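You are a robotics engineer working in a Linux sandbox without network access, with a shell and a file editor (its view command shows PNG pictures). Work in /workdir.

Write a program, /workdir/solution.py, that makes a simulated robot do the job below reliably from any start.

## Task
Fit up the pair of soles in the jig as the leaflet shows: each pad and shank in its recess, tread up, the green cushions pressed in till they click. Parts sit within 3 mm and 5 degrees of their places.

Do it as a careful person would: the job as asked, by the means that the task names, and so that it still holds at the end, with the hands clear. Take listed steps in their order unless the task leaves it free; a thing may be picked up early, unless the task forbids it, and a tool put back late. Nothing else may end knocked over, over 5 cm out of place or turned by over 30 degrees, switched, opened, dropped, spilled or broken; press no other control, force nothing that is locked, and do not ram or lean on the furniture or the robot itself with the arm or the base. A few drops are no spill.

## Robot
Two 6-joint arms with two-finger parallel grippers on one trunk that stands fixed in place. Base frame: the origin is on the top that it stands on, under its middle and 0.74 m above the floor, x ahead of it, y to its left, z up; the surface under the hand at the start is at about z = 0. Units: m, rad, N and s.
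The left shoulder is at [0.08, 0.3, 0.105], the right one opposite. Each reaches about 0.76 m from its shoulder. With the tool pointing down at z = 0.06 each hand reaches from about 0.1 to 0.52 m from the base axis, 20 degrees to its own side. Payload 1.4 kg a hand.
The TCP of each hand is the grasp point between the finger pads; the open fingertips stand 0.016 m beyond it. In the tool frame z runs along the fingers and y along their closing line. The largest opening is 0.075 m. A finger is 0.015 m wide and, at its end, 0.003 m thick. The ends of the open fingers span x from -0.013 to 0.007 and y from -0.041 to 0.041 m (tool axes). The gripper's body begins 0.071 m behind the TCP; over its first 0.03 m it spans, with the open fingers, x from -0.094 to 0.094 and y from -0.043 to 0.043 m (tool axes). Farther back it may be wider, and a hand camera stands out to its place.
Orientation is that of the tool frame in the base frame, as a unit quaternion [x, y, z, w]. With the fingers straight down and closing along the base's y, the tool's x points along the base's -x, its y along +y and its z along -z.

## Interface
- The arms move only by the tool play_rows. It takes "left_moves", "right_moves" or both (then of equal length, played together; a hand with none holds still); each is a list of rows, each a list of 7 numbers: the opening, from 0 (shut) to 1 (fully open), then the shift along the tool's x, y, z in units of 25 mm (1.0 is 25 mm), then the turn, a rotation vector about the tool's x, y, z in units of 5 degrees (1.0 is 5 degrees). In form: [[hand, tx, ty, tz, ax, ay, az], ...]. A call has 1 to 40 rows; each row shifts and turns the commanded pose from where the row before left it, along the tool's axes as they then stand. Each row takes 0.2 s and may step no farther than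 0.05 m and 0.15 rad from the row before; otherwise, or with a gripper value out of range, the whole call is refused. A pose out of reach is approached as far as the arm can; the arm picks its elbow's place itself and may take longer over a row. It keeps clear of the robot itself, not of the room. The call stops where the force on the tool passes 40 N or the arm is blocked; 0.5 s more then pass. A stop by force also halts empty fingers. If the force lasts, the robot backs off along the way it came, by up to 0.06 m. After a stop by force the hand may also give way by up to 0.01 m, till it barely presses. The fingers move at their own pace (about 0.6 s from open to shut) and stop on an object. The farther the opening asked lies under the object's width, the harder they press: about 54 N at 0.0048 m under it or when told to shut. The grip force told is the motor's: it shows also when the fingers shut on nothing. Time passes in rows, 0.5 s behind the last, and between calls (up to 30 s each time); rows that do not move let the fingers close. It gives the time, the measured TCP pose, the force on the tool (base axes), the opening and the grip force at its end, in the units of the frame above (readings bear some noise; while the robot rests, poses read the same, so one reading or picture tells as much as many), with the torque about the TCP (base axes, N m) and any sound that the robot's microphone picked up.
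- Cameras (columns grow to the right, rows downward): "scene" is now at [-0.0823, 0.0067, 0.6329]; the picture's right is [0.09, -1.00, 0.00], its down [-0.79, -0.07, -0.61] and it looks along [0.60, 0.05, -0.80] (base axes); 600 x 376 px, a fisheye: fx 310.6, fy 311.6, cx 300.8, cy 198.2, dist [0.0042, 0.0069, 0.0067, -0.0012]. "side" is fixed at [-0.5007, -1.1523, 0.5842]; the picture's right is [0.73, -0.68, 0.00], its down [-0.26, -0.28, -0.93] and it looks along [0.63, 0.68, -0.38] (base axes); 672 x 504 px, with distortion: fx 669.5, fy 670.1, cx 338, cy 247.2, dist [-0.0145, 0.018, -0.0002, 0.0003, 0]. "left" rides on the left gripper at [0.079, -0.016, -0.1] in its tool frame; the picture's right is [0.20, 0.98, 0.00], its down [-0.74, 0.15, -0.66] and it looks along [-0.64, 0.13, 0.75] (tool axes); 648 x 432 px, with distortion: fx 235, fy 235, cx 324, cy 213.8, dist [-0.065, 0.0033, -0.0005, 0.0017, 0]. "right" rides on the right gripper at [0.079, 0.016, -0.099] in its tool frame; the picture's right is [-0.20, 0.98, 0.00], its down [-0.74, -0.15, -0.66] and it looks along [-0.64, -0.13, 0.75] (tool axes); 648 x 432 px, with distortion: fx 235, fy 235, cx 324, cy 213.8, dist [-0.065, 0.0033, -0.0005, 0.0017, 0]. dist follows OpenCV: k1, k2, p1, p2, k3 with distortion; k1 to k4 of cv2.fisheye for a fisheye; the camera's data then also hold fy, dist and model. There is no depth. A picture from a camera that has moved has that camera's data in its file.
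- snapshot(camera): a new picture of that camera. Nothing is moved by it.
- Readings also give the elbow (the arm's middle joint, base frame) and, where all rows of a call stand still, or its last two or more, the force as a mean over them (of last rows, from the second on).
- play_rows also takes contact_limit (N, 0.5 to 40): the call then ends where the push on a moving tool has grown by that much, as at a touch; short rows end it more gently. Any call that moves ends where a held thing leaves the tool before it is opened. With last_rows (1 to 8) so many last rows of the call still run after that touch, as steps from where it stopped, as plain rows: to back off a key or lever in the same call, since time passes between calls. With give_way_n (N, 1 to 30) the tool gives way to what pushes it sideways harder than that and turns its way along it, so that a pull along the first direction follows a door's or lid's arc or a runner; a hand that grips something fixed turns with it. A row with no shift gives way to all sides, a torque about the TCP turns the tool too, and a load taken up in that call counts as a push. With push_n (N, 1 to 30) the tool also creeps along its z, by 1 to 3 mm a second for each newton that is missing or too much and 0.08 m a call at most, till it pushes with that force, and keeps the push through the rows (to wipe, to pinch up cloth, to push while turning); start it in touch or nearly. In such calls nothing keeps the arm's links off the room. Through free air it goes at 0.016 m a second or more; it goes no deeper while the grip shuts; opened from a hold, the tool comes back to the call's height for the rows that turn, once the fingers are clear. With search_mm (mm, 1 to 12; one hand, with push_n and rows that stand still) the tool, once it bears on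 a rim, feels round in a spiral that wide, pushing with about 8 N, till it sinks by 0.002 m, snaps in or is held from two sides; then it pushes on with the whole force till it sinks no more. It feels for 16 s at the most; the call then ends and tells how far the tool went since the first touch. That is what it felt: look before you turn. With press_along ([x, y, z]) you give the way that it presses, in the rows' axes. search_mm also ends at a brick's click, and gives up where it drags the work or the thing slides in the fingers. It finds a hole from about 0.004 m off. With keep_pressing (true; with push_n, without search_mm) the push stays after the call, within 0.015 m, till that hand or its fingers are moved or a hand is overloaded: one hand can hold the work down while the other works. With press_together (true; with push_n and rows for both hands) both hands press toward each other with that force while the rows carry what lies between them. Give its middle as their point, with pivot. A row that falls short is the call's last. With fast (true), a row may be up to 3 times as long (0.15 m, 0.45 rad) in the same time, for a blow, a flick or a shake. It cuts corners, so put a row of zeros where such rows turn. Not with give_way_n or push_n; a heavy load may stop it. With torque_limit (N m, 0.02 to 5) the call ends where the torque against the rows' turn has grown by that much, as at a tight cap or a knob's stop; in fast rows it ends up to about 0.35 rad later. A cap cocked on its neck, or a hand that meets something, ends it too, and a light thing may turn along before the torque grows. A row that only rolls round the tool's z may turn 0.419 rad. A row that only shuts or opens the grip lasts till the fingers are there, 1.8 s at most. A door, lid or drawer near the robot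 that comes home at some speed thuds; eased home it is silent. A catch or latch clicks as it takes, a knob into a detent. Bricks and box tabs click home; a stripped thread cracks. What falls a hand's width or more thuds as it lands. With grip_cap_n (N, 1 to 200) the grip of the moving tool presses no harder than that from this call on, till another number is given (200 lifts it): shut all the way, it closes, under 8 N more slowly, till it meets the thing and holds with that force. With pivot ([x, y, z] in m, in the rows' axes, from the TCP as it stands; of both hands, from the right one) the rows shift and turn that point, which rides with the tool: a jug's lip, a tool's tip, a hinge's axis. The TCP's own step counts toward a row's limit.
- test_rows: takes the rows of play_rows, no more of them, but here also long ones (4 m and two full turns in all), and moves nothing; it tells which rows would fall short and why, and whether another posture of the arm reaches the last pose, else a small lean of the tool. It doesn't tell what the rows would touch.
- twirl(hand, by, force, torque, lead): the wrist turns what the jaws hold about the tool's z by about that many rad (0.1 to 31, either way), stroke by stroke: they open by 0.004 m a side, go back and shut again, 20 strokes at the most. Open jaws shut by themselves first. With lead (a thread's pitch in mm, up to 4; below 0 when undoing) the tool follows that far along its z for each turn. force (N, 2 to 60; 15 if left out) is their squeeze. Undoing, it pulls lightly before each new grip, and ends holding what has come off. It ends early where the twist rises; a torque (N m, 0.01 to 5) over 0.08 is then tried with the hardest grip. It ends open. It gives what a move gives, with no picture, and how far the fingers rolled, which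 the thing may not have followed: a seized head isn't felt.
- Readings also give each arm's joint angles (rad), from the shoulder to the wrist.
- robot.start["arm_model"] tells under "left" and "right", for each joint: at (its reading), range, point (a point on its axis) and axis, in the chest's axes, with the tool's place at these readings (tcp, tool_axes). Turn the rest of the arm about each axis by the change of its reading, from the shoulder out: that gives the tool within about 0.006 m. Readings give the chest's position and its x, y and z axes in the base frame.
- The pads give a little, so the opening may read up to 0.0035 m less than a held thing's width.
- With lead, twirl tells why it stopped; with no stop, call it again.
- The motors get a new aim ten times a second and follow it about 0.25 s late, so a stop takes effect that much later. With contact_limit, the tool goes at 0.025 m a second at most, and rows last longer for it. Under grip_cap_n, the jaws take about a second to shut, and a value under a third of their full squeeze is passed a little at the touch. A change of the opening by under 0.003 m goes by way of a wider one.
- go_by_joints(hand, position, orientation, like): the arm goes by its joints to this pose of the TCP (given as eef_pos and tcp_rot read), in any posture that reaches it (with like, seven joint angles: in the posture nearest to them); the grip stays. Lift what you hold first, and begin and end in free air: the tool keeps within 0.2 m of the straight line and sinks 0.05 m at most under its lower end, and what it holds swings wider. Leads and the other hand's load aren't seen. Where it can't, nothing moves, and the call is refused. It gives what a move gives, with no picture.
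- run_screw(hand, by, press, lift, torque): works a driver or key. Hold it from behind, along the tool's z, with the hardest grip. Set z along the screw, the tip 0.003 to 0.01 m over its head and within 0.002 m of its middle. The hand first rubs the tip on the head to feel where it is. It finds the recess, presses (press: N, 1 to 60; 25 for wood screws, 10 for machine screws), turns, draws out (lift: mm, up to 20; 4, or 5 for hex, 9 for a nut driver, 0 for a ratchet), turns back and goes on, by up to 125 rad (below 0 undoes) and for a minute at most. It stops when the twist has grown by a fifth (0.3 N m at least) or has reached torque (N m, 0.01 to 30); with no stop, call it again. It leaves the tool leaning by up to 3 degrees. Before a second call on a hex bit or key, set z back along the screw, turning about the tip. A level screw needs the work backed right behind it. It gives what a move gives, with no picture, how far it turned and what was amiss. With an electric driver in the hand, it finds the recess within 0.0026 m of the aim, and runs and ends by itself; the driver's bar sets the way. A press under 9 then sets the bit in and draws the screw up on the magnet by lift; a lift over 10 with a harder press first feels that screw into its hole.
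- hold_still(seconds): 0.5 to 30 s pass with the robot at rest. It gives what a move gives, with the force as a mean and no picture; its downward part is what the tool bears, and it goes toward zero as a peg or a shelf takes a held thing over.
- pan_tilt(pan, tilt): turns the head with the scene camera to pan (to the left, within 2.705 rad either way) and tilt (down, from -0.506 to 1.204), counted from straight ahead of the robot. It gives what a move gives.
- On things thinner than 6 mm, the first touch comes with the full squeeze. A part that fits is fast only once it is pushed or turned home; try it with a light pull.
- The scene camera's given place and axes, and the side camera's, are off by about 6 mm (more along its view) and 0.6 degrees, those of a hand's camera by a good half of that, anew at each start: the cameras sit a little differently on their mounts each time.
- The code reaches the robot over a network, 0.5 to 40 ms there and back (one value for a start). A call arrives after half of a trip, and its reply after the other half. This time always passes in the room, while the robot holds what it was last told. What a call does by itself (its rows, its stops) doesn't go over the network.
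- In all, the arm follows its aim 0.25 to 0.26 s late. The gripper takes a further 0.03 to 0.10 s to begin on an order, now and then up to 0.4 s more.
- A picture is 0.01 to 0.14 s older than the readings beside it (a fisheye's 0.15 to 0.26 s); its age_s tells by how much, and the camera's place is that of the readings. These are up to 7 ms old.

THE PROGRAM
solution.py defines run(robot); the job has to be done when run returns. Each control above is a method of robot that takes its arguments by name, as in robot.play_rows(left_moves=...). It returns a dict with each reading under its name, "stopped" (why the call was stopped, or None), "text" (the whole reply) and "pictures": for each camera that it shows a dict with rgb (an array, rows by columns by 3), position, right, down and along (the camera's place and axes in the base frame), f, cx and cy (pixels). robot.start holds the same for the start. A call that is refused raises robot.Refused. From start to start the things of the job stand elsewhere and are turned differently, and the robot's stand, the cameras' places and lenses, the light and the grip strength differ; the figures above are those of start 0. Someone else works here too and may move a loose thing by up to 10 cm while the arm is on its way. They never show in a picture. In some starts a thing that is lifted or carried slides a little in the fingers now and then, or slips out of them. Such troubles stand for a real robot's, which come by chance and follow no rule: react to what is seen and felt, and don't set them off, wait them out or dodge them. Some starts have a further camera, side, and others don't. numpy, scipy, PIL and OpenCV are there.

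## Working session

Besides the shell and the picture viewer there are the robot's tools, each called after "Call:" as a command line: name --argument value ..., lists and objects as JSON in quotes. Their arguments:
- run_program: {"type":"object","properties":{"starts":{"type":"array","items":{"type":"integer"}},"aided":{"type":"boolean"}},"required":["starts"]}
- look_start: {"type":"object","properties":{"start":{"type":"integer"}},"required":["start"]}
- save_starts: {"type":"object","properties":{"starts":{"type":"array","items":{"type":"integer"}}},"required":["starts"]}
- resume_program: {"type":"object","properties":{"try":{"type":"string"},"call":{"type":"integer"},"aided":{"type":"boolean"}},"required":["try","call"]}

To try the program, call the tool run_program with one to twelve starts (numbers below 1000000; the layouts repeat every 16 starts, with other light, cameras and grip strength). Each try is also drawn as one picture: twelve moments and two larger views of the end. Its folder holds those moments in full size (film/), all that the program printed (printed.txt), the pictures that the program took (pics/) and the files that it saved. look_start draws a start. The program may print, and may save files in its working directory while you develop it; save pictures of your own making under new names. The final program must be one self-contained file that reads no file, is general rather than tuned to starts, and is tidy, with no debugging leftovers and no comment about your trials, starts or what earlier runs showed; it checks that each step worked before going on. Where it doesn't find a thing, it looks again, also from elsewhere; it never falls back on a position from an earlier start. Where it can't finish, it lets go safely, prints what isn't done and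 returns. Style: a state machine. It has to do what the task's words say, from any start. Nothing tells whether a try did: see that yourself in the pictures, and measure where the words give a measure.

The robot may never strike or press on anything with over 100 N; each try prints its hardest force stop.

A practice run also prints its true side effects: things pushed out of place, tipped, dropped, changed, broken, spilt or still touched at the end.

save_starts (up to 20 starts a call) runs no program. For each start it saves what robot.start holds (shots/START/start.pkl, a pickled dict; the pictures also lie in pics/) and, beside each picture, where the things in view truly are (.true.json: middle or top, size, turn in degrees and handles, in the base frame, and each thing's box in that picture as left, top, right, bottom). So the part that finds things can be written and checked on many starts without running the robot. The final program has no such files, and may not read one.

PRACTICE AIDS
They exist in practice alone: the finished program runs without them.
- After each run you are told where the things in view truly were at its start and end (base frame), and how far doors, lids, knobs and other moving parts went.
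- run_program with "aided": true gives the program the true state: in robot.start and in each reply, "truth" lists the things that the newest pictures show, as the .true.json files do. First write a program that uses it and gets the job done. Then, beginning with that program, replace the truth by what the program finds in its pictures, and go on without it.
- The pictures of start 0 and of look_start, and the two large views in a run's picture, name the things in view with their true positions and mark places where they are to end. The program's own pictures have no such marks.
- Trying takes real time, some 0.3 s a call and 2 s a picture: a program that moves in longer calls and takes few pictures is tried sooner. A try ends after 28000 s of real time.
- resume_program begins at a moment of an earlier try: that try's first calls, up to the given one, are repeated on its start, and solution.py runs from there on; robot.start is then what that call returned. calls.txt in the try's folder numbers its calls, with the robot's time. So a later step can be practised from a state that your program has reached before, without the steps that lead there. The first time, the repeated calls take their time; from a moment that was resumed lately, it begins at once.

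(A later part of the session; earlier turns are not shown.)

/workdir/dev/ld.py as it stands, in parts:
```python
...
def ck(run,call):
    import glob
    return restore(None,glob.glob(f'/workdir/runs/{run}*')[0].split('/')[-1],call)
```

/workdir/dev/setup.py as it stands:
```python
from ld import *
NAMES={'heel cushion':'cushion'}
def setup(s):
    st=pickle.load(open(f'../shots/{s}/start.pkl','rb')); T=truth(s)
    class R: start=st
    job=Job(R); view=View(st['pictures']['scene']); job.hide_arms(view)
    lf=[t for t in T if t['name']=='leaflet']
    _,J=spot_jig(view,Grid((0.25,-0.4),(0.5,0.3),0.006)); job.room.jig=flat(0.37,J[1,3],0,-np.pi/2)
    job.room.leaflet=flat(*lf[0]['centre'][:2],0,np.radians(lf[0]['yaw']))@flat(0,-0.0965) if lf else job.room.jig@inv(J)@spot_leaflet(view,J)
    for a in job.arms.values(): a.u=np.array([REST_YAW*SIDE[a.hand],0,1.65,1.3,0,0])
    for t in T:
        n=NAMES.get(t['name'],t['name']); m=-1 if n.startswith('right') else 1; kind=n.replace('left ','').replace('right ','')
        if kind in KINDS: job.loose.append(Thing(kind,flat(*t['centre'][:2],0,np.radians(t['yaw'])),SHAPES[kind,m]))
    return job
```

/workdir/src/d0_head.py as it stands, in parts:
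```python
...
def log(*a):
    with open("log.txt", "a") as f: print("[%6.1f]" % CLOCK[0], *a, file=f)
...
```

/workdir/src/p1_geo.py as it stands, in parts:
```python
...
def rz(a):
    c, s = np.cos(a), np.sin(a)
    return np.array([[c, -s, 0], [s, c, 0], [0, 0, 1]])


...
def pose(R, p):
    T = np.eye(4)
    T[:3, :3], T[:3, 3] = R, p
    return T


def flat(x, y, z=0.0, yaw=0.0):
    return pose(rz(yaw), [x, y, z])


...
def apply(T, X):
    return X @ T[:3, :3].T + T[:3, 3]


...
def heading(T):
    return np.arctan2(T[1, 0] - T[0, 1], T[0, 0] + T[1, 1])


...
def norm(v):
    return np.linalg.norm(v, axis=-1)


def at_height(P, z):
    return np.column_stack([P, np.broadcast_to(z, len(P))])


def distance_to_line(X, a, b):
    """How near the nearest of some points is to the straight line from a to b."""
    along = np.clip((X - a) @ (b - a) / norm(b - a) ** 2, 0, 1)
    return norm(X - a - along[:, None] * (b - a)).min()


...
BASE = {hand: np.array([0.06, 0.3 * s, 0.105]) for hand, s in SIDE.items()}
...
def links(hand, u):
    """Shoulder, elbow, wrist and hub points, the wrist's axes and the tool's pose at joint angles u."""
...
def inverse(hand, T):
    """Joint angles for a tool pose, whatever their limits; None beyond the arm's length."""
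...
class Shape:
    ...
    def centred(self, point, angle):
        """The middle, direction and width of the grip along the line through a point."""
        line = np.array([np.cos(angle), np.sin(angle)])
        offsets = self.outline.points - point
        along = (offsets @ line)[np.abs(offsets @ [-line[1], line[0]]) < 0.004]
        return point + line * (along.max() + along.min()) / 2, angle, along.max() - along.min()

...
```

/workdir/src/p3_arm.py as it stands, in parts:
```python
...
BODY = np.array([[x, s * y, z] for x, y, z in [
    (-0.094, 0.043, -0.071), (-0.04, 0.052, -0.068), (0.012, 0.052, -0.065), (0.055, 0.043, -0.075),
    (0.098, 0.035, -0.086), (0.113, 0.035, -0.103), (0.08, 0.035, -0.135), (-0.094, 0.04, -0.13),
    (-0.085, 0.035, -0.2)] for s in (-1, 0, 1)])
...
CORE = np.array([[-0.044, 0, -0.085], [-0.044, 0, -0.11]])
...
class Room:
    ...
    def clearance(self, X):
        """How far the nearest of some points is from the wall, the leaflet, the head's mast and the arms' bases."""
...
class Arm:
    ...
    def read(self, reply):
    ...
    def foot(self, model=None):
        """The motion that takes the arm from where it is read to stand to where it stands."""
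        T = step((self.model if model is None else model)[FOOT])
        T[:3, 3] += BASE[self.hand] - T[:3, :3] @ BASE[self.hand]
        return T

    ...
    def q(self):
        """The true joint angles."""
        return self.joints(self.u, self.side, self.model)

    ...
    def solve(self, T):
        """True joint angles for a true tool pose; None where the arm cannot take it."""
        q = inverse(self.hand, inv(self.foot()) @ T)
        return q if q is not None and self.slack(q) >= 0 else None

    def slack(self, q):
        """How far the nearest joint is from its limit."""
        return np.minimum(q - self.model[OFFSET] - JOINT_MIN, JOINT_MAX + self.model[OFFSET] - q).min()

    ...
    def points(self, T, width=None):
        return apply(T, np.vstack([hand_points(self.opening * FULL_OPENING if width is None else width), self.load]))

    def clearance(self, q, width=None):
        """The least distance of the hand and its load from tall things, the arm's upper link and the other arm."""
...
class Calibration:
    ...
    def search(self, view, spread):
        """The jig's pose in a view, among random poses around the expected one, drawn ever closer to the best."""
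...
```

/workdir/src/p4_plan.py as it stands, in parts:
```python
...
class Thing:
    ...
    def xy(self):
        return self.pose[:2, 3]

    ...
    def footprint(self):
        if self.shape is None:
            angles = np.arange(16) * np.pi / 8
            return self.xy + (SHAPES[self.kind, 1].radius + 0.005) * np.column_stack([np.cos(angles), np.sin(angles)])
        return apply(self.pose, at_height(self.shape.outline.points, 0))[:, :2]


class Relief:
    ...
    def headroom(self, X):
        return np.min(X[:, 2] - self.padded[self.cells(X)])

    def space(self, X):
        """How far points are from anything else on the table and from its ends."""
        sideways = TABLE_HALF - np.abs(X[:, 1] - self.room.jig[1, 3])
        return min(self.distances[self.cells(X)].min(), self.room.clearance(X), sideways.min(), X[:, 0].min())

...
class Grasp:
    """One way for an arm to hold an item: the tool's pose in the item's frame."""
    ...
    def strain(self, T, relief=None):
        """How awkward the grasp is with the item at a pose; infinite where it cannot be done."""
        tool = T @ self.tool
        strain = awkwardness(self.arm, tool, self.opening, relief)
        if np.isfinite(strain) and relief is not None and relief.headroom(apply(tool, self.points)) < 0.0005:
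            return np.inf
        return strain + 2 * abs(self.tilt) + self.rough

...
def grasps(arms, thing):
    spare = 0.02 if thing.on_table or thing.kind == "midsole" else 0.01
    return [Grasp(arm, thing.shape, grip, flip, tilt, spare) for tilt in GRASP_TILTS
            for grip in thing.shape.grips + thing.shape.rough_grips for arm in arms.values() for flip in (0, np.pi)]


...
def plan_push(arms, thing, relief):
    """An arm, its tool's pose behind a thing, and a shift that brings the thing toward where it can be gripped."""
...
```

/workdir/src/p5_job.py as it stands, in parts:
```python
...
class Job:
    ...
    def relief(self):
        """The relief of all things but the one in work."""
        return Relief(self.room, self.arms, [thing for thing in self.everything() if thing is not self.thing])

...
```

```bash
cd /workdir/dev; cat > w24.py <<'E'
import glob,re,sys
import numpy as np
# regrip statistics and unexpected moves
n=0; dz=[]; reg=0; drift=[]
for d in sorted(glob.glob('/workdir/runs/028*')+glob.glob('/workdir/runs/03*')):
    L=open(d+'/log.txt').read().split('\n'); last=None; cnt=0; state=''; prev=''
    for l in L:
        if ' CK ' in l:
            if cnt: n+=1; reg+=cnt>1
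            if cnt>2: print(d[-11:],'grips',cnt,state)
            cnt=0; prev=state; state=l[9:]
        m=re.search(r'settle \[(.*?)\]',l)
        if m: last=np.array(m[1].split(),float)
        m=re.search(r'width ([\d.]+) of ([\d.]+) \[(.*?)\]',l)
        if m:
            cnt+=1; g=np.array(m[3].split(),float); drift.append((last[2],-g[2]))
        m=re.search(r'match ([a-z ]+) ([\d.]+) ([\d.]+) \[(.*?)\] [-\d.]+ \[(.*?)\]',l)
        if m and float(m[2])>0.7:
            g=np.array(m[5].split(),float)
            if np.hypot(*g[:2])>25: print(d[-11:],state,'|',prev,'|',m[1],m[4],round(np.hypot(*g[:2])),round(np.degrees(g[5]/1e3)))
D=np.array(drift); print(n,reg,'settle z std',D[:,0].std(),'after',D[:,1].mean(),D[:,1].std(),'drift',(D[:,1]-D[:,0]).mean(),(D[:,1]-D[:,0]).std(),np.percentile(np.abs(D[:,1]-D[:,0]),[50,90,99]))
E
python w24.py; cat t_plan.py; cat lay.py | head -40
```

```text
028_start48 grips 3 CK 287 pick right cushion
028_start49 CK 249 pick left cushion | CK 249 plan left cushion | left cushion  0.2883 -0.2844 -0.     53 90
028_start49 CK 254 find left cushion | CK 249 pick left cushion | left cushion  0.3168 -0.2682 -0.     33 90
028_start54 CK 582 find left heel pad | CK 574 fetch left heel pad | left heel pad  0.6238 -0.6596  0.     61 -3
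028_start54 CK 597 find left heel pad | CK 587 fetch left heel pad | left heel pad  0.6156 -0.6474  0.     60 2
028_start54 CK 611 find left heel pad | CK 602 fetch left heel pad | left heel pad  0.5824 -0.6168  0.     36 21
028_start57 CK 163 pick right shank | CK 163 plan left shank | left shank 0.1705 0.0943 0.     77 -55
028_start63 CK 133 pick right midsole | CK 133 plan right midsole | right midsole 0.4216 0.152  0.     59 -3
028_start63 CK 394 find left inner pad | CK 386 fetch left inner pad | left inner pad  0.5867 -0.3499  0.     64 1
028_start63 CK 407 find left inner pad | CK 399 fetch left inner pad | left inner pad  0.5526 -0.347   0.     32 12
030_start83 CK 362 pick left outer pad | CK 362 plan left outer pad | left outer pad 0.7301 0.4118 0.     69 -7
030_start83 grips 3 CK 465 pick left toe pad
030_start83 grips 4 CK 495 pick left toe pad
030_start84 CK 558 find left inner pad | CK 550 fetch left inner pad | left inner pad  0.6354 -0.6522  0.     61 1
030_start84 CK 571 find left inner pad | CK 563 fetch left inner pad | left inner pad  0.6196 -0.6399  0.     56 3
030_start84 grips 3 CK 658 pick left outer pad
030_start84 CK 1005 find left outer pad | CK 1005 choose left outer pad | right outer pad  0.4442 -0.048   0.     79 -76
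030_start92 grips 3 CK 584 pick left outer pad
030_start92 CK 723 find left heel pad | CK 714 fetch left heel pad | left heel pad  0.4312 -0.7446  0.     34 13
030_start94 CK 131 pick right midsole | CK 131 plan right midsole | right midsole 0.3833 0.0926 0.0002 71 4
030_start94 grips 4 CK 354 pick left outer pad
030_start94 grips 3 CK 423 pick left toe pad
030_start99 CK 110 pick left midsole | CK 110 plan left midsole | left midsole  0.165 -0.099 -0.    87 -3
352 31 settle z std 0.7656335609046321 after -0.036989795918367346 1.0205711285683645 drift -0.29846938775510207 0.8772625000311193 [0.4 1.2 3.6]
from setup import *
import ld
S=[int(a) for a in sys.argv[1:]] or range(16)
NAMES={'heel cushion':'cushion'}
for s in S:
    job=setup(s)
    print(s,'jig',job.room.jig[:2,3],np.degrees(heading(job.room.jig)).round()); out=[]
    ld.log=lambda *a:None; log=ld.log
    for thing in sorted(job.loose,key=lambda t:KINDS.index(t.kind)):
        job.thing=thing; txt=''; t0=time.time(); x0=thing.xy.round(2)
        nv=len(viewpoints(job.arms,thing.top,look_distance(thing)))
        for n in range(8):
            try:
                state=job.plan()
                if state=='fetch':
                    arm,tool,shift=plan_push(job.arms,thing,job.relief()); thing.pose=flat(*shift)@thing.pose; txt+=' DRAG(%s %.2f t%.2f)'%(arm.hand[0],norm(shift),np.arccos(-tool[2,2])); continue
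            except Setback as e: txt+=' !!!'+str(e); break
            g=job.grasp; txt+=' %s%d%s'%(g.arm.hand[0],round(np.degrees(g.tilt)),'R'*g.rough); thing.pose=job.target; thing.moves+=1
            if job.target[2,3]>0.005:
                if thing.kind!='midsole': L=rank_leads(g.arm,thing.shape,inv(g.tool),g.width,job.target); txt+=' m%.1f/%d'%(L[0][0]*1e3,len(L))
                break
        job.loose.remove(thing); job.seated[thing.kind,thing.shape.mirror]=thing; thing.pose=job.place_of(thing.shape)
        out.append('%s%s v%d%s %ds'%(thing.kind[:3],x0 if 'DRAG' in txt or '!' in txt else '',nv,txt,time.time()-t0))
    print('   ',' | '.join(out),flush=True)
import json,glob,numpy as np
def truth(s):
    d={}
    for f in glob.glob(f'/workdir/shots/{s}/pics/*.true.json'):
        for t in json.load(open(f))['things']:
            d[json.dumps([t['name'],t['centre']])]=t
    return sorted(d.values(),key=lambda t:t['name'])
if __name__=='__main__':
    for s in range(16):
        T=truth(s); out=[]
        for t in T:
            x,y,_=t['centre']; n=''.join(w[0] for w in t['name'].split())
            if n in('l',) or 'pad' in t['name'] or 'sole' in t['name'] or 'shank' in t['name'] or 'cushion' in t['name']:
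                r=min(np.hypot(x-.06,y-.3),np.hypot(x-.06,y+.3))
                out.append(f"{n}({x:.2f},{y:.2f},{t['yaw']:.0f})"+(f"*{r:.2f}" if (r>0.5 or r<0.17) and n!='l' else ''))
        print(s,len(out),' '.join(out))
```

```bash
cd /workdir; grep -h -A0 "\] push \|  down \[\|pushed" runs/028*/log.txt runs/030*/log.txt | cut -c1-200; grep -B6 -A12 "held 0.67 \|held 0.75 .*\[ 5.6" runs/030_start94/log.txt | grep -v "settle\|CK.*choose\|pic " | cut -c1-200;  grep -B6 -A12 "held 0.73 .*\[ 3.7" runs/030_start99/log.txt | grep -v "settle\|CK.*choose\|pic " | cut -c1-200
```

```text
[ 865.8] push left [-0.    -0.066  0.   ] [ 0.1461 -0.0178  2.3996  1.1963  0.1569 -1.2582] ([0.15, 0.262, 0.006], -119.0, 0, [0.0, 0.011])
--
[ 895.2]    down [-1.1  0.3 -0.5] ([0.15, 0.262, 0.006], -119.0, 0, [0.0, 0.011])
[ 898.5]    pushed [-0.5  2.3  0.6] ([0.143, 0.211, 0.006], -104.0, 0, [0.0, 0.011])
--
[ 574.2] push left [ 0.0325 -0.0325  0.    ] [-1.3989 -0.3001  2.533   0.4709 -0.1146 -0.6086] ([0.101, 0.023, 0.006], 129.0, 0, [0.0, 0.011])
--
[ 620.5]    down [ 0.8  0.5 -0.4] ([0.101, 0.023, 0.006], 129.0, 0, [0.0, 0.011])
[ 623.0]    pushed [-0.6  0.  -0.2] ([0.113, -0.008, 0.006], 150.0, 0, [0.0, 0.011])
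--
[ 922.3] push right [-0.0658  0.038   0.    ] [-0.2028  1.0526  0.8005  0.6035  0.0082 -0.0116] ([0.645, -0.41, 0.006], -106.0, 0, [0.0, 0.011])
--
[ 939.0]    down [-0.7  0.7 -1.2] ([0.645, -0.41, 0.006], -106.0, 0, [0.0, 0.011])
[ 943.2]    pushed [ 5.2 -2.2  5.8] ([0.594, -0.381, 0.006], -108.0, 0, [0.0, 0.011])
--
[ 875.6] push right [-0.0537  0.0537  0.    ] [-0.6101  1.1788  0.7979  0.3174 -0.1294  1.6679] ([0.63, -0.671, 0.006], -129.0, 0, [0.0, 0.011])
--
[ 892.2]    down [ 2.  -0.1  0.4] ([0.63, -0.671, 0.006], -129.0, 0, [0.0, 0.011])
[ 896.3]    pushed [-0.  -1.   0.4] ([0.62, -0.661, 0.006], -133.0, 0, [0.0, 0.011])
--
[ 902.2] push right [-0.038   0.0658  0.    ] [-0.568   1.1432  0.8147  0.4119  0.1372 -1.7165] ([0.62, -0.661, 0.006], -133.0, 0, [0.0, 0.011])
--
[ 917.8]    down [ 0.1 -0.3  1.3] ([0.62, -0.661, 0.006], -133.0, 0, [0.0, 0.011])
[ 921.5]    pushed [ 2.5 -3.   7.7] ([0.611, -0.649, 0.006], -132.0, 0, [0.0, 0.011])
--
[ 927.0] push right [-0.038   0.0658  0.    ] [-0.5529  1.1512  0.7311  0.5867  0.1183 -1.7244] ([0.611, -0.649, 0.006], -132.0, 0, [0.0, 0.011])
--
[ 937.5]    down [ 1.1  1.3 -0.8] ([0.611, -0.649, 0.006], -132.0, 0, [0.0, 0.011])
[ 941.3]    pushed [ 3.  -3.1  7.9] ([0.579, -0.618, 0.006], -111.0, 0, [0.0, 0.011])
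--
[ 946.3] push right [-0.0658  0.038   0.    ] [-0.4585  0.9364  1.1433  0.3817 -0.0608 -1.5078] ([0.578, -0.618, 0.006], -111.0, 0, [0.0, 0.011])
--
[ 956.6]    down [0.2 0.5 0.2] ([0.578, -0.618, 0.006], -111.0, 0, [0.0, 0.011])
[ 960.4]    pushed [ 3.4 -3.4  9.1] ([0.531, -0.59, 0.006], -122.0, 0, [0.0, 0.011])
--
[ 965.3] push right [-0.0197  0.0734  0.    ] [-0.6809  0.8808  1.1028  0.728   0.0486  1.4453] ([0.531, -0.59, 0.006], -122.0, 0, [0.0, 0.011])
--
[ 980.3]    down [-0.7 -0.8  0.1] ([0.531, -0.59, 0.006], -122.0, 0, [0.0, 0.011])
[ 984.1]    pushed [ 4.7 -6.5  8.4] ([0.515, -0.543, 0.006], -125.0, 0, [0.0, 0.011])
--
[ 601.1] push left [0.0658 0.038  0.    ] [-1.2077  0.0884  2.3347  1.1669 -0.0842  0.6518] ([0.133, 0.217, 0.006], 98.0, 0, [0.0, 0.011])
--
[ 621.0]    down [-1.3  1.8  0.2] ([0.133, 0.217, 0.006], 98.0, 0, [0.0, 0.011])
[ 624.8]    pushed [-1.5 -1.3  0.5] ([0.191, 0.236, 0.006], 63.0, 0, [0.0, 0.011])
--
[1118.0] push right [-0.038   0.0658  0.    ] [-0.7827  1.1078  0.8337  0.5216 -0.1065  1.9065] ([0.548, -0.737, 0.006], 22.0, 0, [0.0, 0.011])
--
[1128.2]    down [-0.2  1.4 -1.2] ([0.548, -0.737, 0.006], 22.0, 0, [0.0, 0.011])
[1132.2]    pushed [ 2.7 -5.1  6.9] ([0.522, -0.69, 0.006], 31.0, 0, [0.0, 0.011])
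--
[ 611.3] push right [-0.0734  0.0197  0.    ] [-0.2663  0.7323  1.6393 -0.0466  0.2722  1.3201] ([0.599, -0.353, 0.006], -98.0, 0, [0.0, 0.011])
--
[ 633.2]    down [-1.5 -0.  -0.8] ([0.599, -0.353, 0.006], -98.0, 0, [0.0, 0.011])
[ 636.9]    pushed [ 1.9 -0.6  5.9] ([0.587, -0.35, 0.006], -97.0, 0, [0.0, 0.011])
--
[ 642.6] push right [-0.066  0.     0.   ] [-0.2276  0.7392  1.4949  0.254   0.2059  1.3063] ([0.587, -0.35, 0.006], -97.0, 0, [0.0, 0.011])
--
[ 659.6]    down [-1.  -0.1 -1.5] ([0.587, -0.35, 0.006], -97.0, 0, [0.0, 0.011])
[ 663.0]    pushed [ 5.2 -1.2  7.2] ([0.553, -0.347, 0.006], -84.0, 0, [0.0, 0.011])
--
[1060.5] push left [0.    0.076 0.   ] [-0.3169 -0.0157  2.3918  1.2098 -0.1743  1.2089] ([0.176, 0.309, 0.006], 163.0, 0, [0.0, 0.011])
--
[1091.9]    down [-2.3  1.3 -1.1] ([0.176, 0.309, 0.006], 163.0, 0, [0.0, 0.011])
[1095.5]    pushed [ 0.7 -1.3  0.8] ([0.18, 0.375, 0.006], 166.0, 0, [0.0, 0.011])
--
[ 644.8] push right [-0.    -0.076  0.   ] [ 0.283  -0.0506  2.4135  1.2225  0.1527 -1.2573] ([0.179, -0.332, 0.006], -90.0, 0, [0.0, 0.011])
--
[ 673.8]    down [-1.8  0.4  0.4] ([0.179, -0.332, 0.006], -90.0, 0, [0.0, 0.011])
[ 677.6]    pushed [-0.1  1.   0.3] ([0.178, -0.399, 0.006], -99.0, 0, [0.0, 0.011])
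--
[ 795.9] push left [0.066 0.    0.   ] [-1.26    0.0964  2.3085  1.1867  0.0269 -0.7301] ([0.115, 0.182, 0.006], 68.0, 0, [0.0, 0.011])
--
[ 808.4]    down [-1.   0.4 -0.5] ([0.115, 0.182, 0.006], 68.0, 0, [0.0, 0.011])
[ 811.8]    pushed [-0.1 -2.6  0.6] ([0.171, 0.185, 0.006], 76.0, 0, [0.0, 0.011])
--
[ 831.5] push right [-0.0658  0.038   0.    ] [-0.536   1.2349  0.6742  0.3915  0.1342 -1.7006] ([0.648, -0.659, 0.006], 28.0, 0, [0.0, 0.011])
--
[ 844.3]    down [-0.6 -1.6  0.8] ([0.648, -0.659, 0.006], 28.0, 0, [0.0, 0.011])
[ 848.4]    pushed [ 2.  -2.4  6.4] ([0.635, -0.652, 0.006], 29.0, 0, [0.0, 0.011])
--
[ 854.2] push right [-0.0537  0.0537  0.    ] [-0.6034  1.1633  0.7886  0.4121 -0.1141  1.8924] ([0.635, -0.652, 0.006], 29.0, 0, [0.0, 0.011])
--
[ 870.9]    down [ 0.3  0.7 -1. ] ([0.635, -0.652, 0.006], 29.0, 0, [0.0, 0.011])
[ 875.1]    pushed [ 3.  -3.6  7.9] ([0.62, -0.639, 0.006], 31.0, 0, [0.0, 0.011])
--
[ 340.6] push right [-0.0686  0.0184  0.    ] [-0.5702  1.3131  0.5805  0.3409  0.1195 -1.6708] ([0.637, -0.709, 0.005], -64.0, 0, [0.0, 0.01])
--
[ 353.9]    down [-0.2 -1.9  0.1] ([0.637, -0.709, 0.005], -64.0, 0, [0.0, 0.01])
[ 357.9]    pushed [3.2 0.2 4.4] ([0.588, -0.685, 0.005], -60.0, 0, [0.0, 0.01])
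--
[ 362.9] push right [-0.0658  0.038   0.    ] [-0.584   1.1962  0.6449  0.6229  0.0926 -1.6947] ([0.587, -0.684, 0.005], -60.0, 0, [0.0, 0.01])
--
[ 371.6]    down [-1.7 -0.6 -1.5] ([0.587, -0.684, 0.005], -60.0, 0, [0.0, 0.01])
[ 375.5]    pushed [ 3.1 -1.   4.5] ([0.541, -0.649, 0.005], -58.0, 0, [0.0, 0.01])
--
[1091.6] push right [0.    0.076 0.   ] [-0.9739  0.9812  1.0503  0.4246 -0.0929  1.6581] ([0.447, -0.792, 0.006], -164.0, 0, [0.0, 0.011])
--
[1104.2]    down [ 1.4 -0.8  1. ] ([0.447, -0.792, 0.006], -164.0, 0, [0.0, 0.011])
[1108.0]    pushed [ 0.6 -4.9  6.3] ([0.43, -0.745, 0.006], -150.0, 0, [0.0, 0.011])
--
[1113.2] push right [0.    0.076 0.   ] [-0.962   0.9781  0.9197  0.8075 -0.0621  1.6658] ([0.43, -0.745, 0.006], -150.0, 0, [0.0, 0.011])
--
[1124.8]    down [0.3 0.3 0.4] ([0.43, -0.745, 0.006], -150.0, 0, [0.0, 0.011])
[1128.6]    pushed [ 1.1 -7.   7. ] ([0.427, -0.692, 0.006], -153.0, 0, [0.0, 0.011])
--
[ 494.4] push left [-0.0467 -0.0467  0.    ] [-1.1329  0.0529  2.3505  1.1868 -0.0295  0.7578] ([0.116, 0.194, 0.006], -105.0, 0, [0.0, 0.011])
--
[ 523.4]    down [-0.8  1.4  0.2] ([0.116, 0.194, 0.006], -105.0, 0, [0.0, 0.011])
[ 526.7]    pushed [5.1 4.4 3.5] ([0.082, 0.161, 0.006], -110.0, 0, [0.0, 0.011])
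[ 441.9] CK 292 pick right cushion
[ 452.1]    match right cushion 0.86 1.0 [0.3604 0.1964 0.    ] -90.0 [ 0.6  1.1 -0.  -0.   0.  -0. ]
[ 455.3]    width 28.5 of 30.0 [-0.9 -1.3 -0.3  5.8 -1.1 -4.5]
[ 456.8]    held 0.67 0.69 15 [ 0.6 -1.2 -0.  -0.  -0.  -0. ] ([0.357, 0.198, 0.037], -93.0, 0, [0.031, 0.042]) 0.031659248193138145
[ 456.8] CK 301 place right cushion
[ 464.1]    place 0.97 0.59 [ 1.5  1.7  0.4  0.9 -0.5  5.3]
[ 477.8] !! None ['heard: snap']
[ 477.8]    place 0.96 0.51 [-2.1 -0.9 -1.4  0.2  0.4 -8.1]
[ 477.8] TRIAL right cushion 135 [ 0.6  0.9  0.3 -4.3  4.5 -0.1] ([0.311, -0.111, 0.035], -93.0, 0, [0.03, 0.04])
[ 480.5] CK 315 check right cushion
[ 480.5] CK 315 find inner pad
[ 484.4]    match right inner pad 0.87 1.0 [ 0.1804 -0.024   0.    ] -144.5 [   -1.6    -1.5     0.     -0.     -0.  -2522.8]
--
[ 574.5]    width 43.3 of 44.7 [ 2.9 -2.1  2.3  3.   8.8 -7.9]
[ 578.1]    width 43.1 of 44.7 [ -4.7   2.3  -2.2 -11.5 -11.5  10.8]
[ 579.7]    held 0.67 0.66 15 [ 7.4  1.1 -0.  -0.   0.  -4.8] ([0.626, 0.186, 0.038], -45.0, 1, [0.032, 0.044]) 0.030487049956204403
[ 579.7] CK 377 set_down left outer pad
[ 590.4]    down at [ 0.3989  0.0001 -0.0028]
[ 592.9] CK 386 find left outer pad
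[ 599.5]    match left outer pad 0.94 1.0 [0.3946 0.0053 0.    ] -39.4 [-6.6  1.2  0.  -0.  -0.  12.5]
[ 599.5] CK 391 plan left outer pad
[ 599.5] plan left outer pad ('right', np.float64(0.0), True, array([ 0.4161, -0.2501]))
[ 599.5] CK 391 pick left outer pad
[ 618.3]    match left outer pad 0.8 1.0 [0.3965 0.007  0.    ] -40.0 [  0.3   2.5   0.   -0.   -0.  -10.5]
--
[ 932.7] CK 605 pick left inner pad
[ 944.2]    match left inner pad 0.8 1.0 [ 0.5163 -0.6519  0.    ] 147.6 [ -4.3   1.1  -0.   -0.    0.  -13. ]
[ 947.7]    width 43.3 of 44.8 [ 1.6 -1.5  0.6  3.7  0.5 -9.4]
[ 949.1]    held 0.75 0.65 7 [ 5.6  0.5 -0.1 -0.   0.  19.6] ([0.508, -0.645, 0.035], 148.0, 1, [0.03, 0.041]) 0.03138264630160989
[ 949.1] CK 614 set_down left inner pad
[ 956.8]    down at [ 0.4571 -0.3983  0.0012]
[ 959.3] CK 623 find left inner pad
[ 965.4]    match left inner pad 0.8 1.0 [ 0.4589 -0.3986  0.    ] -179.9 [-1.8  0.4  0.   0.  -0.  -1. ]
[ 965.4] CK 628 plan left inner pad
[ 965.4] plan left inner pad ('right', np.float64(0.0), True, array([ 0.4272, -0.2019]))
[ 965.4] CK 628 pick left inner pad
[ 973.1]    match left inner pad 0.92 1.0 [ 0.461  -0.3993  0.    ] 179.5 [ -2.1   0.6  -0.   -0.   -0.  -12. ]
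[ 632.4] CK 398 pick left outer pad
[ 644.3]    match left outer pad 0.95 1.0 [0.6825 0.4589 0.    ] 83.8 [-0.4 -2.9 -0.   0.  -0.   2.6]
[ 647.1]    width 32.5 of 33.6 [ -3.8   3.    0.9 -12.7 -13.2  -2.1]
[ 648.3]    held 0.73 0.71 15 [ 3.7 -6.8  0.2 -0.   0.   0.9] ([0.676, 0.464, 0.043], 83.0, 2, [0.037, 0.049]) 0.03665624458943803
[ 648.3] CK 407 set_down left outer pad
[ 659.2]    down at [ 0.4382  0.2988 -0.0021]
[ 661.7] CK 416 find left outer pad
[ 667.9]    match left outer pad 0.91 1.0 [ 0.4328  0.3002 -0.    ] 79.7 [ 0.4  5.6 -0.  -0.   0.  -3.5]
[ 667.9] CK 421 plan left outer pad
[ 667.9] plan left outer pad ('left', np.float64(0.0), True, array([0.4165, 0.0498]))
[ 667.9] CK 421 pick left outer pad
[ 673.8]    match left outer pad 0.84 1.0 [ 0.4331  0.2996 -0.    ] 79.9 [-0.5 -0.5  0.   0.  -0.   3.8]
[ 677.0]    width 43.9 of 44.7 [0.3 0.2 0.2 3.8 2.8 3.2]
```

```bash
cd /workdir; grep -B8 -A3 "too near" runs/030_start93/log.txt | grep -v "settle\|CK.*choose\|pic " | cut -c1-420; cat dev/setup.py
```

```text
[ 452.1] CK 295 find inner pad
[ 456.3]    match right inner pad 0.85 1.0 [ 0.1168  0.193  -0.    ] -104.6 [   -4.4     2.8    -0.     -0.     -0.  -1825.3]
[ 456.3] CK 298 plan right inner pad
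[ 456.3] plan right inner pad ('right', np.float64(-42.0), False, array([0.22, 0.14]))
[ 456.3] CK 298 pick right inner pad
[ 477.4]    rehearsal: right hand would fall short: row 4, 5, 7, 8, 10, 11, 13 (row 4: the arm would meet the robot's body; short by 0.008 m and 0.017 rad; another posture of the arm reaches the last pose)
[ 477.4] SETBACK pick the right arm would come too near to the robot
[ 477.4] CK 305 recover right inner pad
[ 478.2] CK 307 find right inner pad
--
[ 528.3] CK 322 find right inner pad
[ 533.9]    match right inner pad 0.0 1.0 [0.0699 0.1462 0.    ] -104.8 [ 0.  0.  0.  0. -0.  0.]
[ 533.9]    match right inner pad 0.84 1.0 [0.0826 0.1592 0.    ] -111.0 [ -15.8    9.     0.     0.    -0.  -108. ]
[ 533.9] CK 327 plan right inner pad
[ 533.9] plan right inner pad ('left', np.float64(-20.0), True, array([ 0.4277, -0.0387]))
[ 533.9] CK 327 pick right inner pad
[ 540.3]    rehearsal: left hand would fall short: row 2, 4 (row 2: the arm would meet the robot's body; short by 0.005 m and 0.0 rad; another posture of the arm reaches the last pose)
[ 540.3] SETBACK pick the left arm would come too near to the robot
[ 540.3] CK 330 recover right inner pad
[ 548.9] CK 336 find heel pad
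--
[1001.0] CK 640 find right inner pad
[1006.3]    match right inner pad 0.82 1.0 [0.0826 0.1589 0.    ] -110.9 [ 0.3  0.   0.   0.  -0.   2. ]
[1006.3] CK 643 plan right inner pad
[1006.3] plan right inner pad ('left', np.float64(0.0), False, array([0.14, 0.12]))
[1006.3] CK 643 pick right inner pad
[1014.2]    rehearsal: left hand would fall short: row 4 (row 4: the arm would meet the robot's body; short by 0.005 m and 0.0 rad; another posture of the arm reaches the last pose)
[1014.2] SETBACK pick the left arm would come too near to the robot
[1014.2] CK 646 recover right inner pad
[1022.0] CK 652 find right inner pad
[1028.9]    match right inner pad 0.84 1.0 [0.0819 0.1581 0.    ] -110.8 [ 0.9 -0.4  0.   0.  -0.   0.7]
[1028.9] CK 655 plan right inner pad
[1028.9] plan right inner pad ('left', np.float64(0.0), False, array([0.18, 0.1 ]))
[1028.9] CK 655 pick right inner pad
[1039.6]    rehearsal: left hand would fall short: row 2, 3, 4 (row 2: the arm would meet the robot's body; short by 0.009 m and 0.0 rad; another posture of the arm reaches the last pose)
[1039.6] SETBACK pick the left arm would come too near to the robot
[1039.6] CK 658 recover right inner pad
[1051.9] CK 665 find right inner pad
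from ld import *
NAMES={'heel cushion':'cushion'}
def setup(s):
    st=pickle.load(open(f'../shots/{s}/start.pkl','rb')); T=truth(s)
    class R: start=st
    job=Job(R); view=View(st['pictures']['scene']); job.hide_arms(view)
    lf=[t for t in T if t['name']=='leaflet']
    _,J=spot_jig(view,Grid((0.25,-0.4),(0.5,0.3),0.006)); job.room.jig=flat(0.37,J[1,3],0,-np.pi/2)
    job.room.leaflet=flat(*lf[0]['centre'][:2],0,np.radians(lf[0]['yaw']))@flat(0,-0.0965) if lf else job.room.jig@inv(J)@spot_leaflet(view,J)
    for a in job.arms.values(): a.u=np.array([REST_YAW*SIDE[a.hand],0,1.65,1.3,0,0])
    for t in T:
        n=NAMES.get(t['name'],t['name']); m=-1 if n.startswith('right') else 1; kind=n.replace('left ','').replace('right ','')
        if kind in KINDS: job.loose.append(Thing(kind,flat(*t['centre'][:2],0,np.radians(t['yaw'])),SHAPES[kind,m]))
    return job
```

```bash
cd /workdir/dev; grep -A30 "1051.9. CK 665" ../runs/030_start93/log.txt | grep -v "settle\|CK.*choose\|pic " | cut -c1-200 | head -16; cat > w25.py <<'E'
from ld import *
for call in (298,327,643,655,668):
    try: job,st=ck('030_start93',call)
    except FileNotFoundError: continue
    if st!='pick': continue
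    g=job.grasp; arm=g.arm; T=job.thing.pose@g.tool; q=arm.solve(T)
    X, core = arm.points(T, g.opening), apply(T, CORE)
    shoulder, elbow, *wrist = apply(arm.foot(), np.array(links(arm.hand, q)[:4]))
    print(call,arm.hand,q.round(2),'strain',round(g.strain(job.thing.pose),2),'terms',np.round([arm.room.clearance(X), arm.room.clearance(np.array(wrist)) - 0.035,
                   distance_to_line(X, shoulder, elbow) - 0.035, norm(X[:, :2] - BASE[arm.hand][:2] * [1, -1]).min() - 0.08,
                   distance_to_line(core, shoulder, elbow) - 0.103, norm(core).min() - 0.127,
                   *(distance_to_line(core, base * [1, 1, 0], base) - 0.112 for base in BASE.values())],3))
    print('   core',core.round(3).tolist(),'wrist',np.round(wrist,3).tolist(),'elbow',elbow.round(3))
E
python w25.py; grep -h "rehearsal" ../runs/030*/log.txt ../runs/028*/log.txt ../runs/029*/log.txt | cut -c1-150 | wc -l
```

```text
[1051.9] CK 665 find right inner pad
[1058.8]    match right inner pad 0.85 1.0 [0.0818 0.1585 0.    ] -110.8 [-0.3 -0.2 -0.   0.  -0.   0. ]
[1058.8] CK 668 plan right inner pad
[1058.8] plan right inner pad ('left', np.float64(20.0), False, array([0.18, 0.1 ]))
[1058.8] CK 668 pick right inner pad
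[1067.6]    match right inner pad 0.94 1.0 [0.0827 0.1589 0.    ] -111.2 [-0.7  0.6 -0.  -0.  -0.  -7.2]
[1070.8]    width 33.1 of 34.4 [  1.2  -0.3   0.7  -3.3   4.4 -10.7]
[1072.3]    held 0.92 0.51 1 [ 0.6 -0.  -0.  -0.   0.  16.6] ([0.087, 0.154, 0.035], -110.0, 1, [0.03, 0.041]) 0.029548592226290003
[1072.3] CK 677 set_down right inner pad
[1080.0]    down at [0.18   0.1032 0.    ]
[1082.4] CK 686 find right inner pad
[1087.5]    match right inner pad 0.85 1.0 [ 0.1798  0.1043 -0.    ] 161.8 [ 0.6 -1.  -0.   0.   0.  25.2]
[1087.5] CK 691 plan right inner pad
[1087.5] plan right inner pad ('right', np.float64(0.0), True, array([ 0.4277, -0.0387]))
[1087.5] CK 691 pick right inner pad
[1106.4]    match right inner pad 0.92 1.0 [ 0.1811  0.1059 -0.    ] 162.0 [-0.7 -1.9 -0.  -0.  -0.   3.1]
298 right [ 1.37  0.49  1.77  0.2   0.29 -0.3 ] strain 4.03 terms [0.056 0.064 0.258 0.021 0.267 0.107 0.039 0.341]
   core [[0.124, 0.163, 0.113], [0.127, 0.147, 0.131]] wrist [[0.124, 0.064, 0.23], [0.135, 0.11, 0.173]] elbow [ 0.075 -0.159  0.337]
327 left [-1.65 -0.51  2.58  0.97  0.33 -1.27] strain 1.3 terms [0.035 0.054 0.037 0.322 0.031 0.088 0.035 0.345]
   core [[0.092, 0.156, 0.116], [0.084, 0.159, 0.14]] wrist [[0.066, 0.173, 0.266], [0.066, 0.166, 0.193]] elbow [0.086 0.416 0.331]
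643 left [-1.3  -0.33  2.5   0.97 -0.01 -0.94] strain 0.27 terms [0.037 0.089 0.044 0.316 0.048 0.09  0.057 0.336]
   core [[0.123, 0.144, 0.105], [0.123, 0.144, 0.13]] wrist [[0.123, 0.143, 0.261], [0.123, 0.144, 0.187]] elbow [0.059 0.371 0.35 ]
655 left [-1.81 -0.48  2.58  1.03 -0.01  1.69] strain 1.43 terms [0.032 0.048 0.035 0.322 0.017 0.08  0.016 0.361]
   core [[0.044, 0.173, 0.105], [0.044, 0.173, 0.13]] wrist [[0.044, 0.173, 0.261], [0.044, 0.173, 0.187]] elbow [0.102 0.407 0.335]
668 left [-1.09 -0.03  2.38  1.05 -0.24 -0.69] strain 0.81 terms [0.044 0.131 0.049 0.312 0.067 0.09  0.077 0.329]
   core [[0.149, 0.133, 0.086], [0.157, 0.13, 0.109]] wrist [[0.183, 0.106, 0.233], [0.175, 0.123, 0.162]] elbow [0.082 0.296 0.364]
12
```

```bash
cd /workdir/dev; cat > t_move.py <<'E'
from setup import *
import ld
ld.log=lambda *a:None; log=ld.log
rnd=np.random.default_rng(int(sys.argv[1])); n=push=0; bad=[]
for s in map(int,sys.argv[3:]):
    job=setup(s)
    for thing in list(job.loose):
        home=thing.pose; job.thing=thing
        keepl=job.loose
        if thing.kind!='midsole': job.loose=[t for t in job.loose if t.kind!='midsole']
        R=job.relief(); job.loose=keepl; Rall=job.relief()
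        G=grasps(job.arms,thing)
        for k in range(int(sys.argv[2])):
            T=flat(*(rz(rnd.uniform(0,6.283))[:2,0]*rnd.uniform(0.05,0.1)))@home@flat(0,0,0,rnd.uniform(-.15,.15))
            thing.pose=T; rim=at_height(thing.footprint(),0)
            if Rall.space(rim)<0.003: continue
            n+=1; txt=''
            for m in range(6):
                if any(np.isfinite(g.strain(thing.pose,R)) for g in G): push+=m>0; break
                try:
                    arm,tool,shift=plan_push(job.arms,thing,R); thing.pose=flat(*(0.7*shift))@thing.pose
                except Setback as e:
                    r=min(norm(thing.xy-b[:2]) for b in BASE.values())
                    print(s,thing.shape.name,'from',home[:2,3].round(2),'to',T[:2,3].round(3),'yaw',np.degrees(heading(T)).round(),'after',m,'pushes at',thing.xy.round(3),'r %.3f'%r,'space %.3f'%R.space(rim),flush=True)
                    bad.append((s,thing.kind,thing.shape.mirror,home,T)); break
            else: print(s,thing.shape.name,'endless',T[:2,3].round(3),flush=True)
        thing.pose=home
    print('layout',s,'n',n,'pushed',push,'bad',len(bad),flush=True)
pickle.dump(bad,open('/tmp/bad%s.pkl'%sys.argv[1],'wb'))
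E
(OMP_NUM_THREADS=1 timeout 560 python t_move.py 1 4 0 1 2 3 4 5 6 7 > /tmp/m1.txt 2>&1 &) ; OMP_NUM_THREADS=1 timeout 560 python t_move.py 2 4 8 9 10 11 12 13 14 15 > /tmp/m2.txt 2>&1; sleep 5; cat /tmp/m1.txt /tmp/m2.txt
```

```text
0 left heel pad from [ 0.18 -0.33] to [ 0.123 -0.338] yaw -88.0 after 0 pushes at [ 0.123 -0.338] r 0.074 space 0.006
layout 0 n 41 pushed 2 bad 1
layout 1 n 77 pushed 2 bad 1
2 left heel pad from [ 0.64 -0.41] to [ 0.683 -0.349] yaw -107.0 after 0 pushes at [ 0.683 -0.349] r 0.625 space 0.030
layout 2 n 119 pushed 5 bad 2
3 left outer pad from [0.68 0.46] to [0.67  0.385] yaw 88.0 after 0 pushes at [0.67  0.385] r 0.615 space 0.034
layout 3 n 155 pushed 5 bad 3
4 left inner pad from [ 0.65 -0.66] to [ 0.698 -0.632] yaw 32.0 after 0 pushes at [ 0.698 -0.632] r 0.719 space 0.030
layout 4 n 196 pushed 7 bad 4
layout 5 n 229 pushed 8 bad 4
6 left heel pad from [ 0.63 -0.67] to [ 0.671 -0.723] yaw -134.0 after 0 pushes at [ 0.671 -0.723] r 0.743 space 0.051
6 left heel pad from [ 0.63 -0.67] to [ 0.631 -0.744] yaw -128.0 after 0 pushes at [ 0.631 -0.744] r 0.723 space 0.092
layout 6 n 267 pushed 11 bad 6
layout 7 n 307 pushed 14 bad 6
layout 8 n 29 pushed 2 bad 0
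9 left toe pad from [ 0.55 -0.74] to [ 0.58  -0.802] yaw 18.0 after 0 pushes at [ 0.58  -0.802] r 0.723 space 0.136
layout 9 n 69 pushed 6 bad 1
10 right outer pad from [ 0.19 -0.35] to [ 0.141 -0.276] yaw -131.0 after 0 pushes at [ 0.141 -0.276] r 0.085 space 0.016
layout 10 n 110 pushed 7 bad 2
layout 11 n 137 pushed 8 bad 2
12 left cushion from [ 0.55 -0.59] to [ 0.606 -0.549] yaw 10.0 after 0 pushes at [ 0.606 -0.549] r 0.600 space 0.016
12 left shank from [ 0.64 -0.71] to [ 0.687 -0.702] yaw -70.0 after 0 pushes at [ 0.687 -0.702] r 0.745 space 0.044
12 left shank from [ 0.64 -0.71] to [ 0.701 -0.741] yaw -69.0 after 0 pushes at [ 0.701 -0.741] r 0.778 space 0.029
layout 12 n 180 pushed 12 bad 5
13 left inner pad from [ 0.62 -0.41] to [ 0.716 -0.421] yaw 93.0 after 0 pushes at [ 0.716 -0.421] r 0.667 space 0.014
layout 13 n 220 pushed 14 bad 6
layout 14 n 261 pushed 17 bad 6
15 left inner pad from [ 0.6  -0.35] to [ 0.656 -0.353] yaw -102.0 after 0 pushes at [ 0.656 -0.353] r 0.598 space 0.021
layout 15 n 300 pushed 18 bad 7
```

```bash
cd /workdir/dev; cat > t_bad.py <<'E'
from setup import *
import ld
ld.log=lambda *a:None; log=ld.log
bad=pickle.load(open('/tmp/bad1.pkl','rb'))+pickle.load(open('/tmp/bad2.pkl','rb'))
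bad.append((3,'outer pad',1,flat(0.681,0.458),flat(0.726,0.413,0,np.radians(76))))
for s,kind,m,home,T in bad:
    job=setup(s); thing=min(job.loose,key=lambda t:norm(t.xy-home[:2,3])); job.loose=[t for t in job.loose if t.kind!='midsole']; thing.pose=T; job.thing=thing; R=job.relief(); sh=thing.shape
    out=[]
    for name,grips in (('std',sh.grips+sh.rough_grips),('shift',[sh.centred(p+d*np.array([-np.sin(a),np.cos(a)]),a) for p,a,w in sh.grips+sh.rough_grips for d in (-0.008,0.008)]),('any',[sh.centred(np.zeros(2),a) for a in np.radians(np.arange(0,180,10))])):
        best=(-9,None)
        for grip in grips:
            if grip[2]>0.064: continue
            for arm in job.arms.values():
              for flip in (0,np.pi):
                for tilt in np.radians([0,10,20,30,40,-10,-20,-30,-36,-39,-42,-44,-46,-48]):
                    g=Grasp(arm,sh,grip,flip,tilt,0.014); tool=T@g.tool; q=inverse(arm.hand,tool)
                    if q is None: continue
                    body=apply(tool,BODY)
                    v=np.array([arm.slack(q)/0.04,body[:,2].min()/0.016,R.headroom(body)/0.006,arm.clearance(q,g.opening)/0.015,R.headroom(apply(tool,g.points))/0.0005])
                    if v.min()>best[0]: best=(v.min(),(arm.hand[0],round(np.degrees(grip[1])),round(np.degrees(tilt)),v.round(1).tolist()))
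        out.append('%s %.2f %s'%(name,*best))
    print(s,sh.name,T[:2,3].round(3),'\n    '+'\n    '.join(out),flush=True)
E
OMP_NUM_THREADS=1 python t_bad.py
```

```text
0 left heel pad [ 0.123 -0.338] 
    std -9.00 None
    shift -9.00 None
    any -1.32 ('r', 0, 20, [8.9, 3.5, 9.2, -1.3, 8.6])
2 left heel pad [ 0.683 -0.349] 
    std -9.00 None
    shift -9.00 None
    any 0.63 ('r', 40, -42, [4.0, 1.1, 1.7, 0.6, 8.6])
3 left outer pad [0.67  0.385] 
    std 0.37 ('l', -13, -42, [10.2, 1.1, 1.7, 0.4, 8.6])
    shift 0.39 ('l', -13, -42, [12.3, 1.1, 1.7, 0.4, 8.6])
    any 0.54 ('l', 150, -46, [6.6, 0.5, 1.5, 0.5, 8.6])
4 left inner pad [ 0.698 -0.632] 
    std -9.00 None
    shift -9.00 None
    any -9.00 None
6 left heel pad [ 0.671 -0.723] 
    std -9.00 None
    shift -9.00 None
    any -9.00 None
6 left heel pad [ 0.631 -0.744] 
    std -9.00 None
    shift -9.00 None
    any -9.00 None
9 left toe pad [ 0.58  -0.802] 
    std -9.00 None
    shift -9.00 None
    any -9.00 None
10 right outer pad [ 0.141 -0.276] 
    std -0.47 ('r', 0, 40, [8.0, 0.8, 2.2, -0.5, 8.6])
    shift -0.26 ('r', -13, 40, [8.4, 0.8, 2.2, -0.3, 8.6])
    any -0.31 ('r', 150, 30, [9.2, 2.2, 5.8, -0.3, 8.6])
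12 left cushion [ 0.606 -0.549] 
    std -0.25 ('r', 105, -48, [7.1, 0.2, 0.7, -0.3, 8.6])
    shift -0.11 ('r', 105, -44, [4.1, 0.8, 0.7, -0.1, 8.6])
    any -0.33 ('r', 100, -48, [10.6, 0.2, 0.7, -0.3, 8.6])
12 left shank [ 0.687 -0.702] 
    std -9.00 None
    shift -9.00 None
    any -9.00 None
12 left shank [ 0.701 -0.741] 
    std -9.00 None
    shift -9.00 None
    any -9.00 None
13 left inner pad [ 0.716 -0.421] 
    std 0.25 ('r', 0, -48, [2.2, 0.2, 0.7, 1.8, 8.6])
    shift 0.55 ('r', 0, -46, [1.9, 0.5, 1.5, 2.3, 8.6])
    any 0.25 ('r', 0, -48, [1.3, 0.2, 0.7, 1.7, 8.6])
15 left inner pad [ 0.656 -0.353] 
    std -0.81 ('r', 13, -48, [20.8, 0.2, 0.7, -0.8, 8.6])
    shift -0.25 ('r', 63, -48, [-0.3, 0.2, 0.7, 0.9, 8.6])
    any 0.25 ('r', 60, -48, [3.7, 0.2, 0.7, 0.3, 8.6])
3 left outer pad [0.726 0.413] 
    std -5.76 ('l', 13, -48, [-5.8, 0.2, 0.7, 1.1, 8.6])
    shift 0.25 ('l', 13, -48, [2.0, 0.2, 0.7, 1.7, 8.6])
    any -1.93 ('l', 20, -48, [-1.9, 0.2, 0.7, 0.9, 8.6])
```

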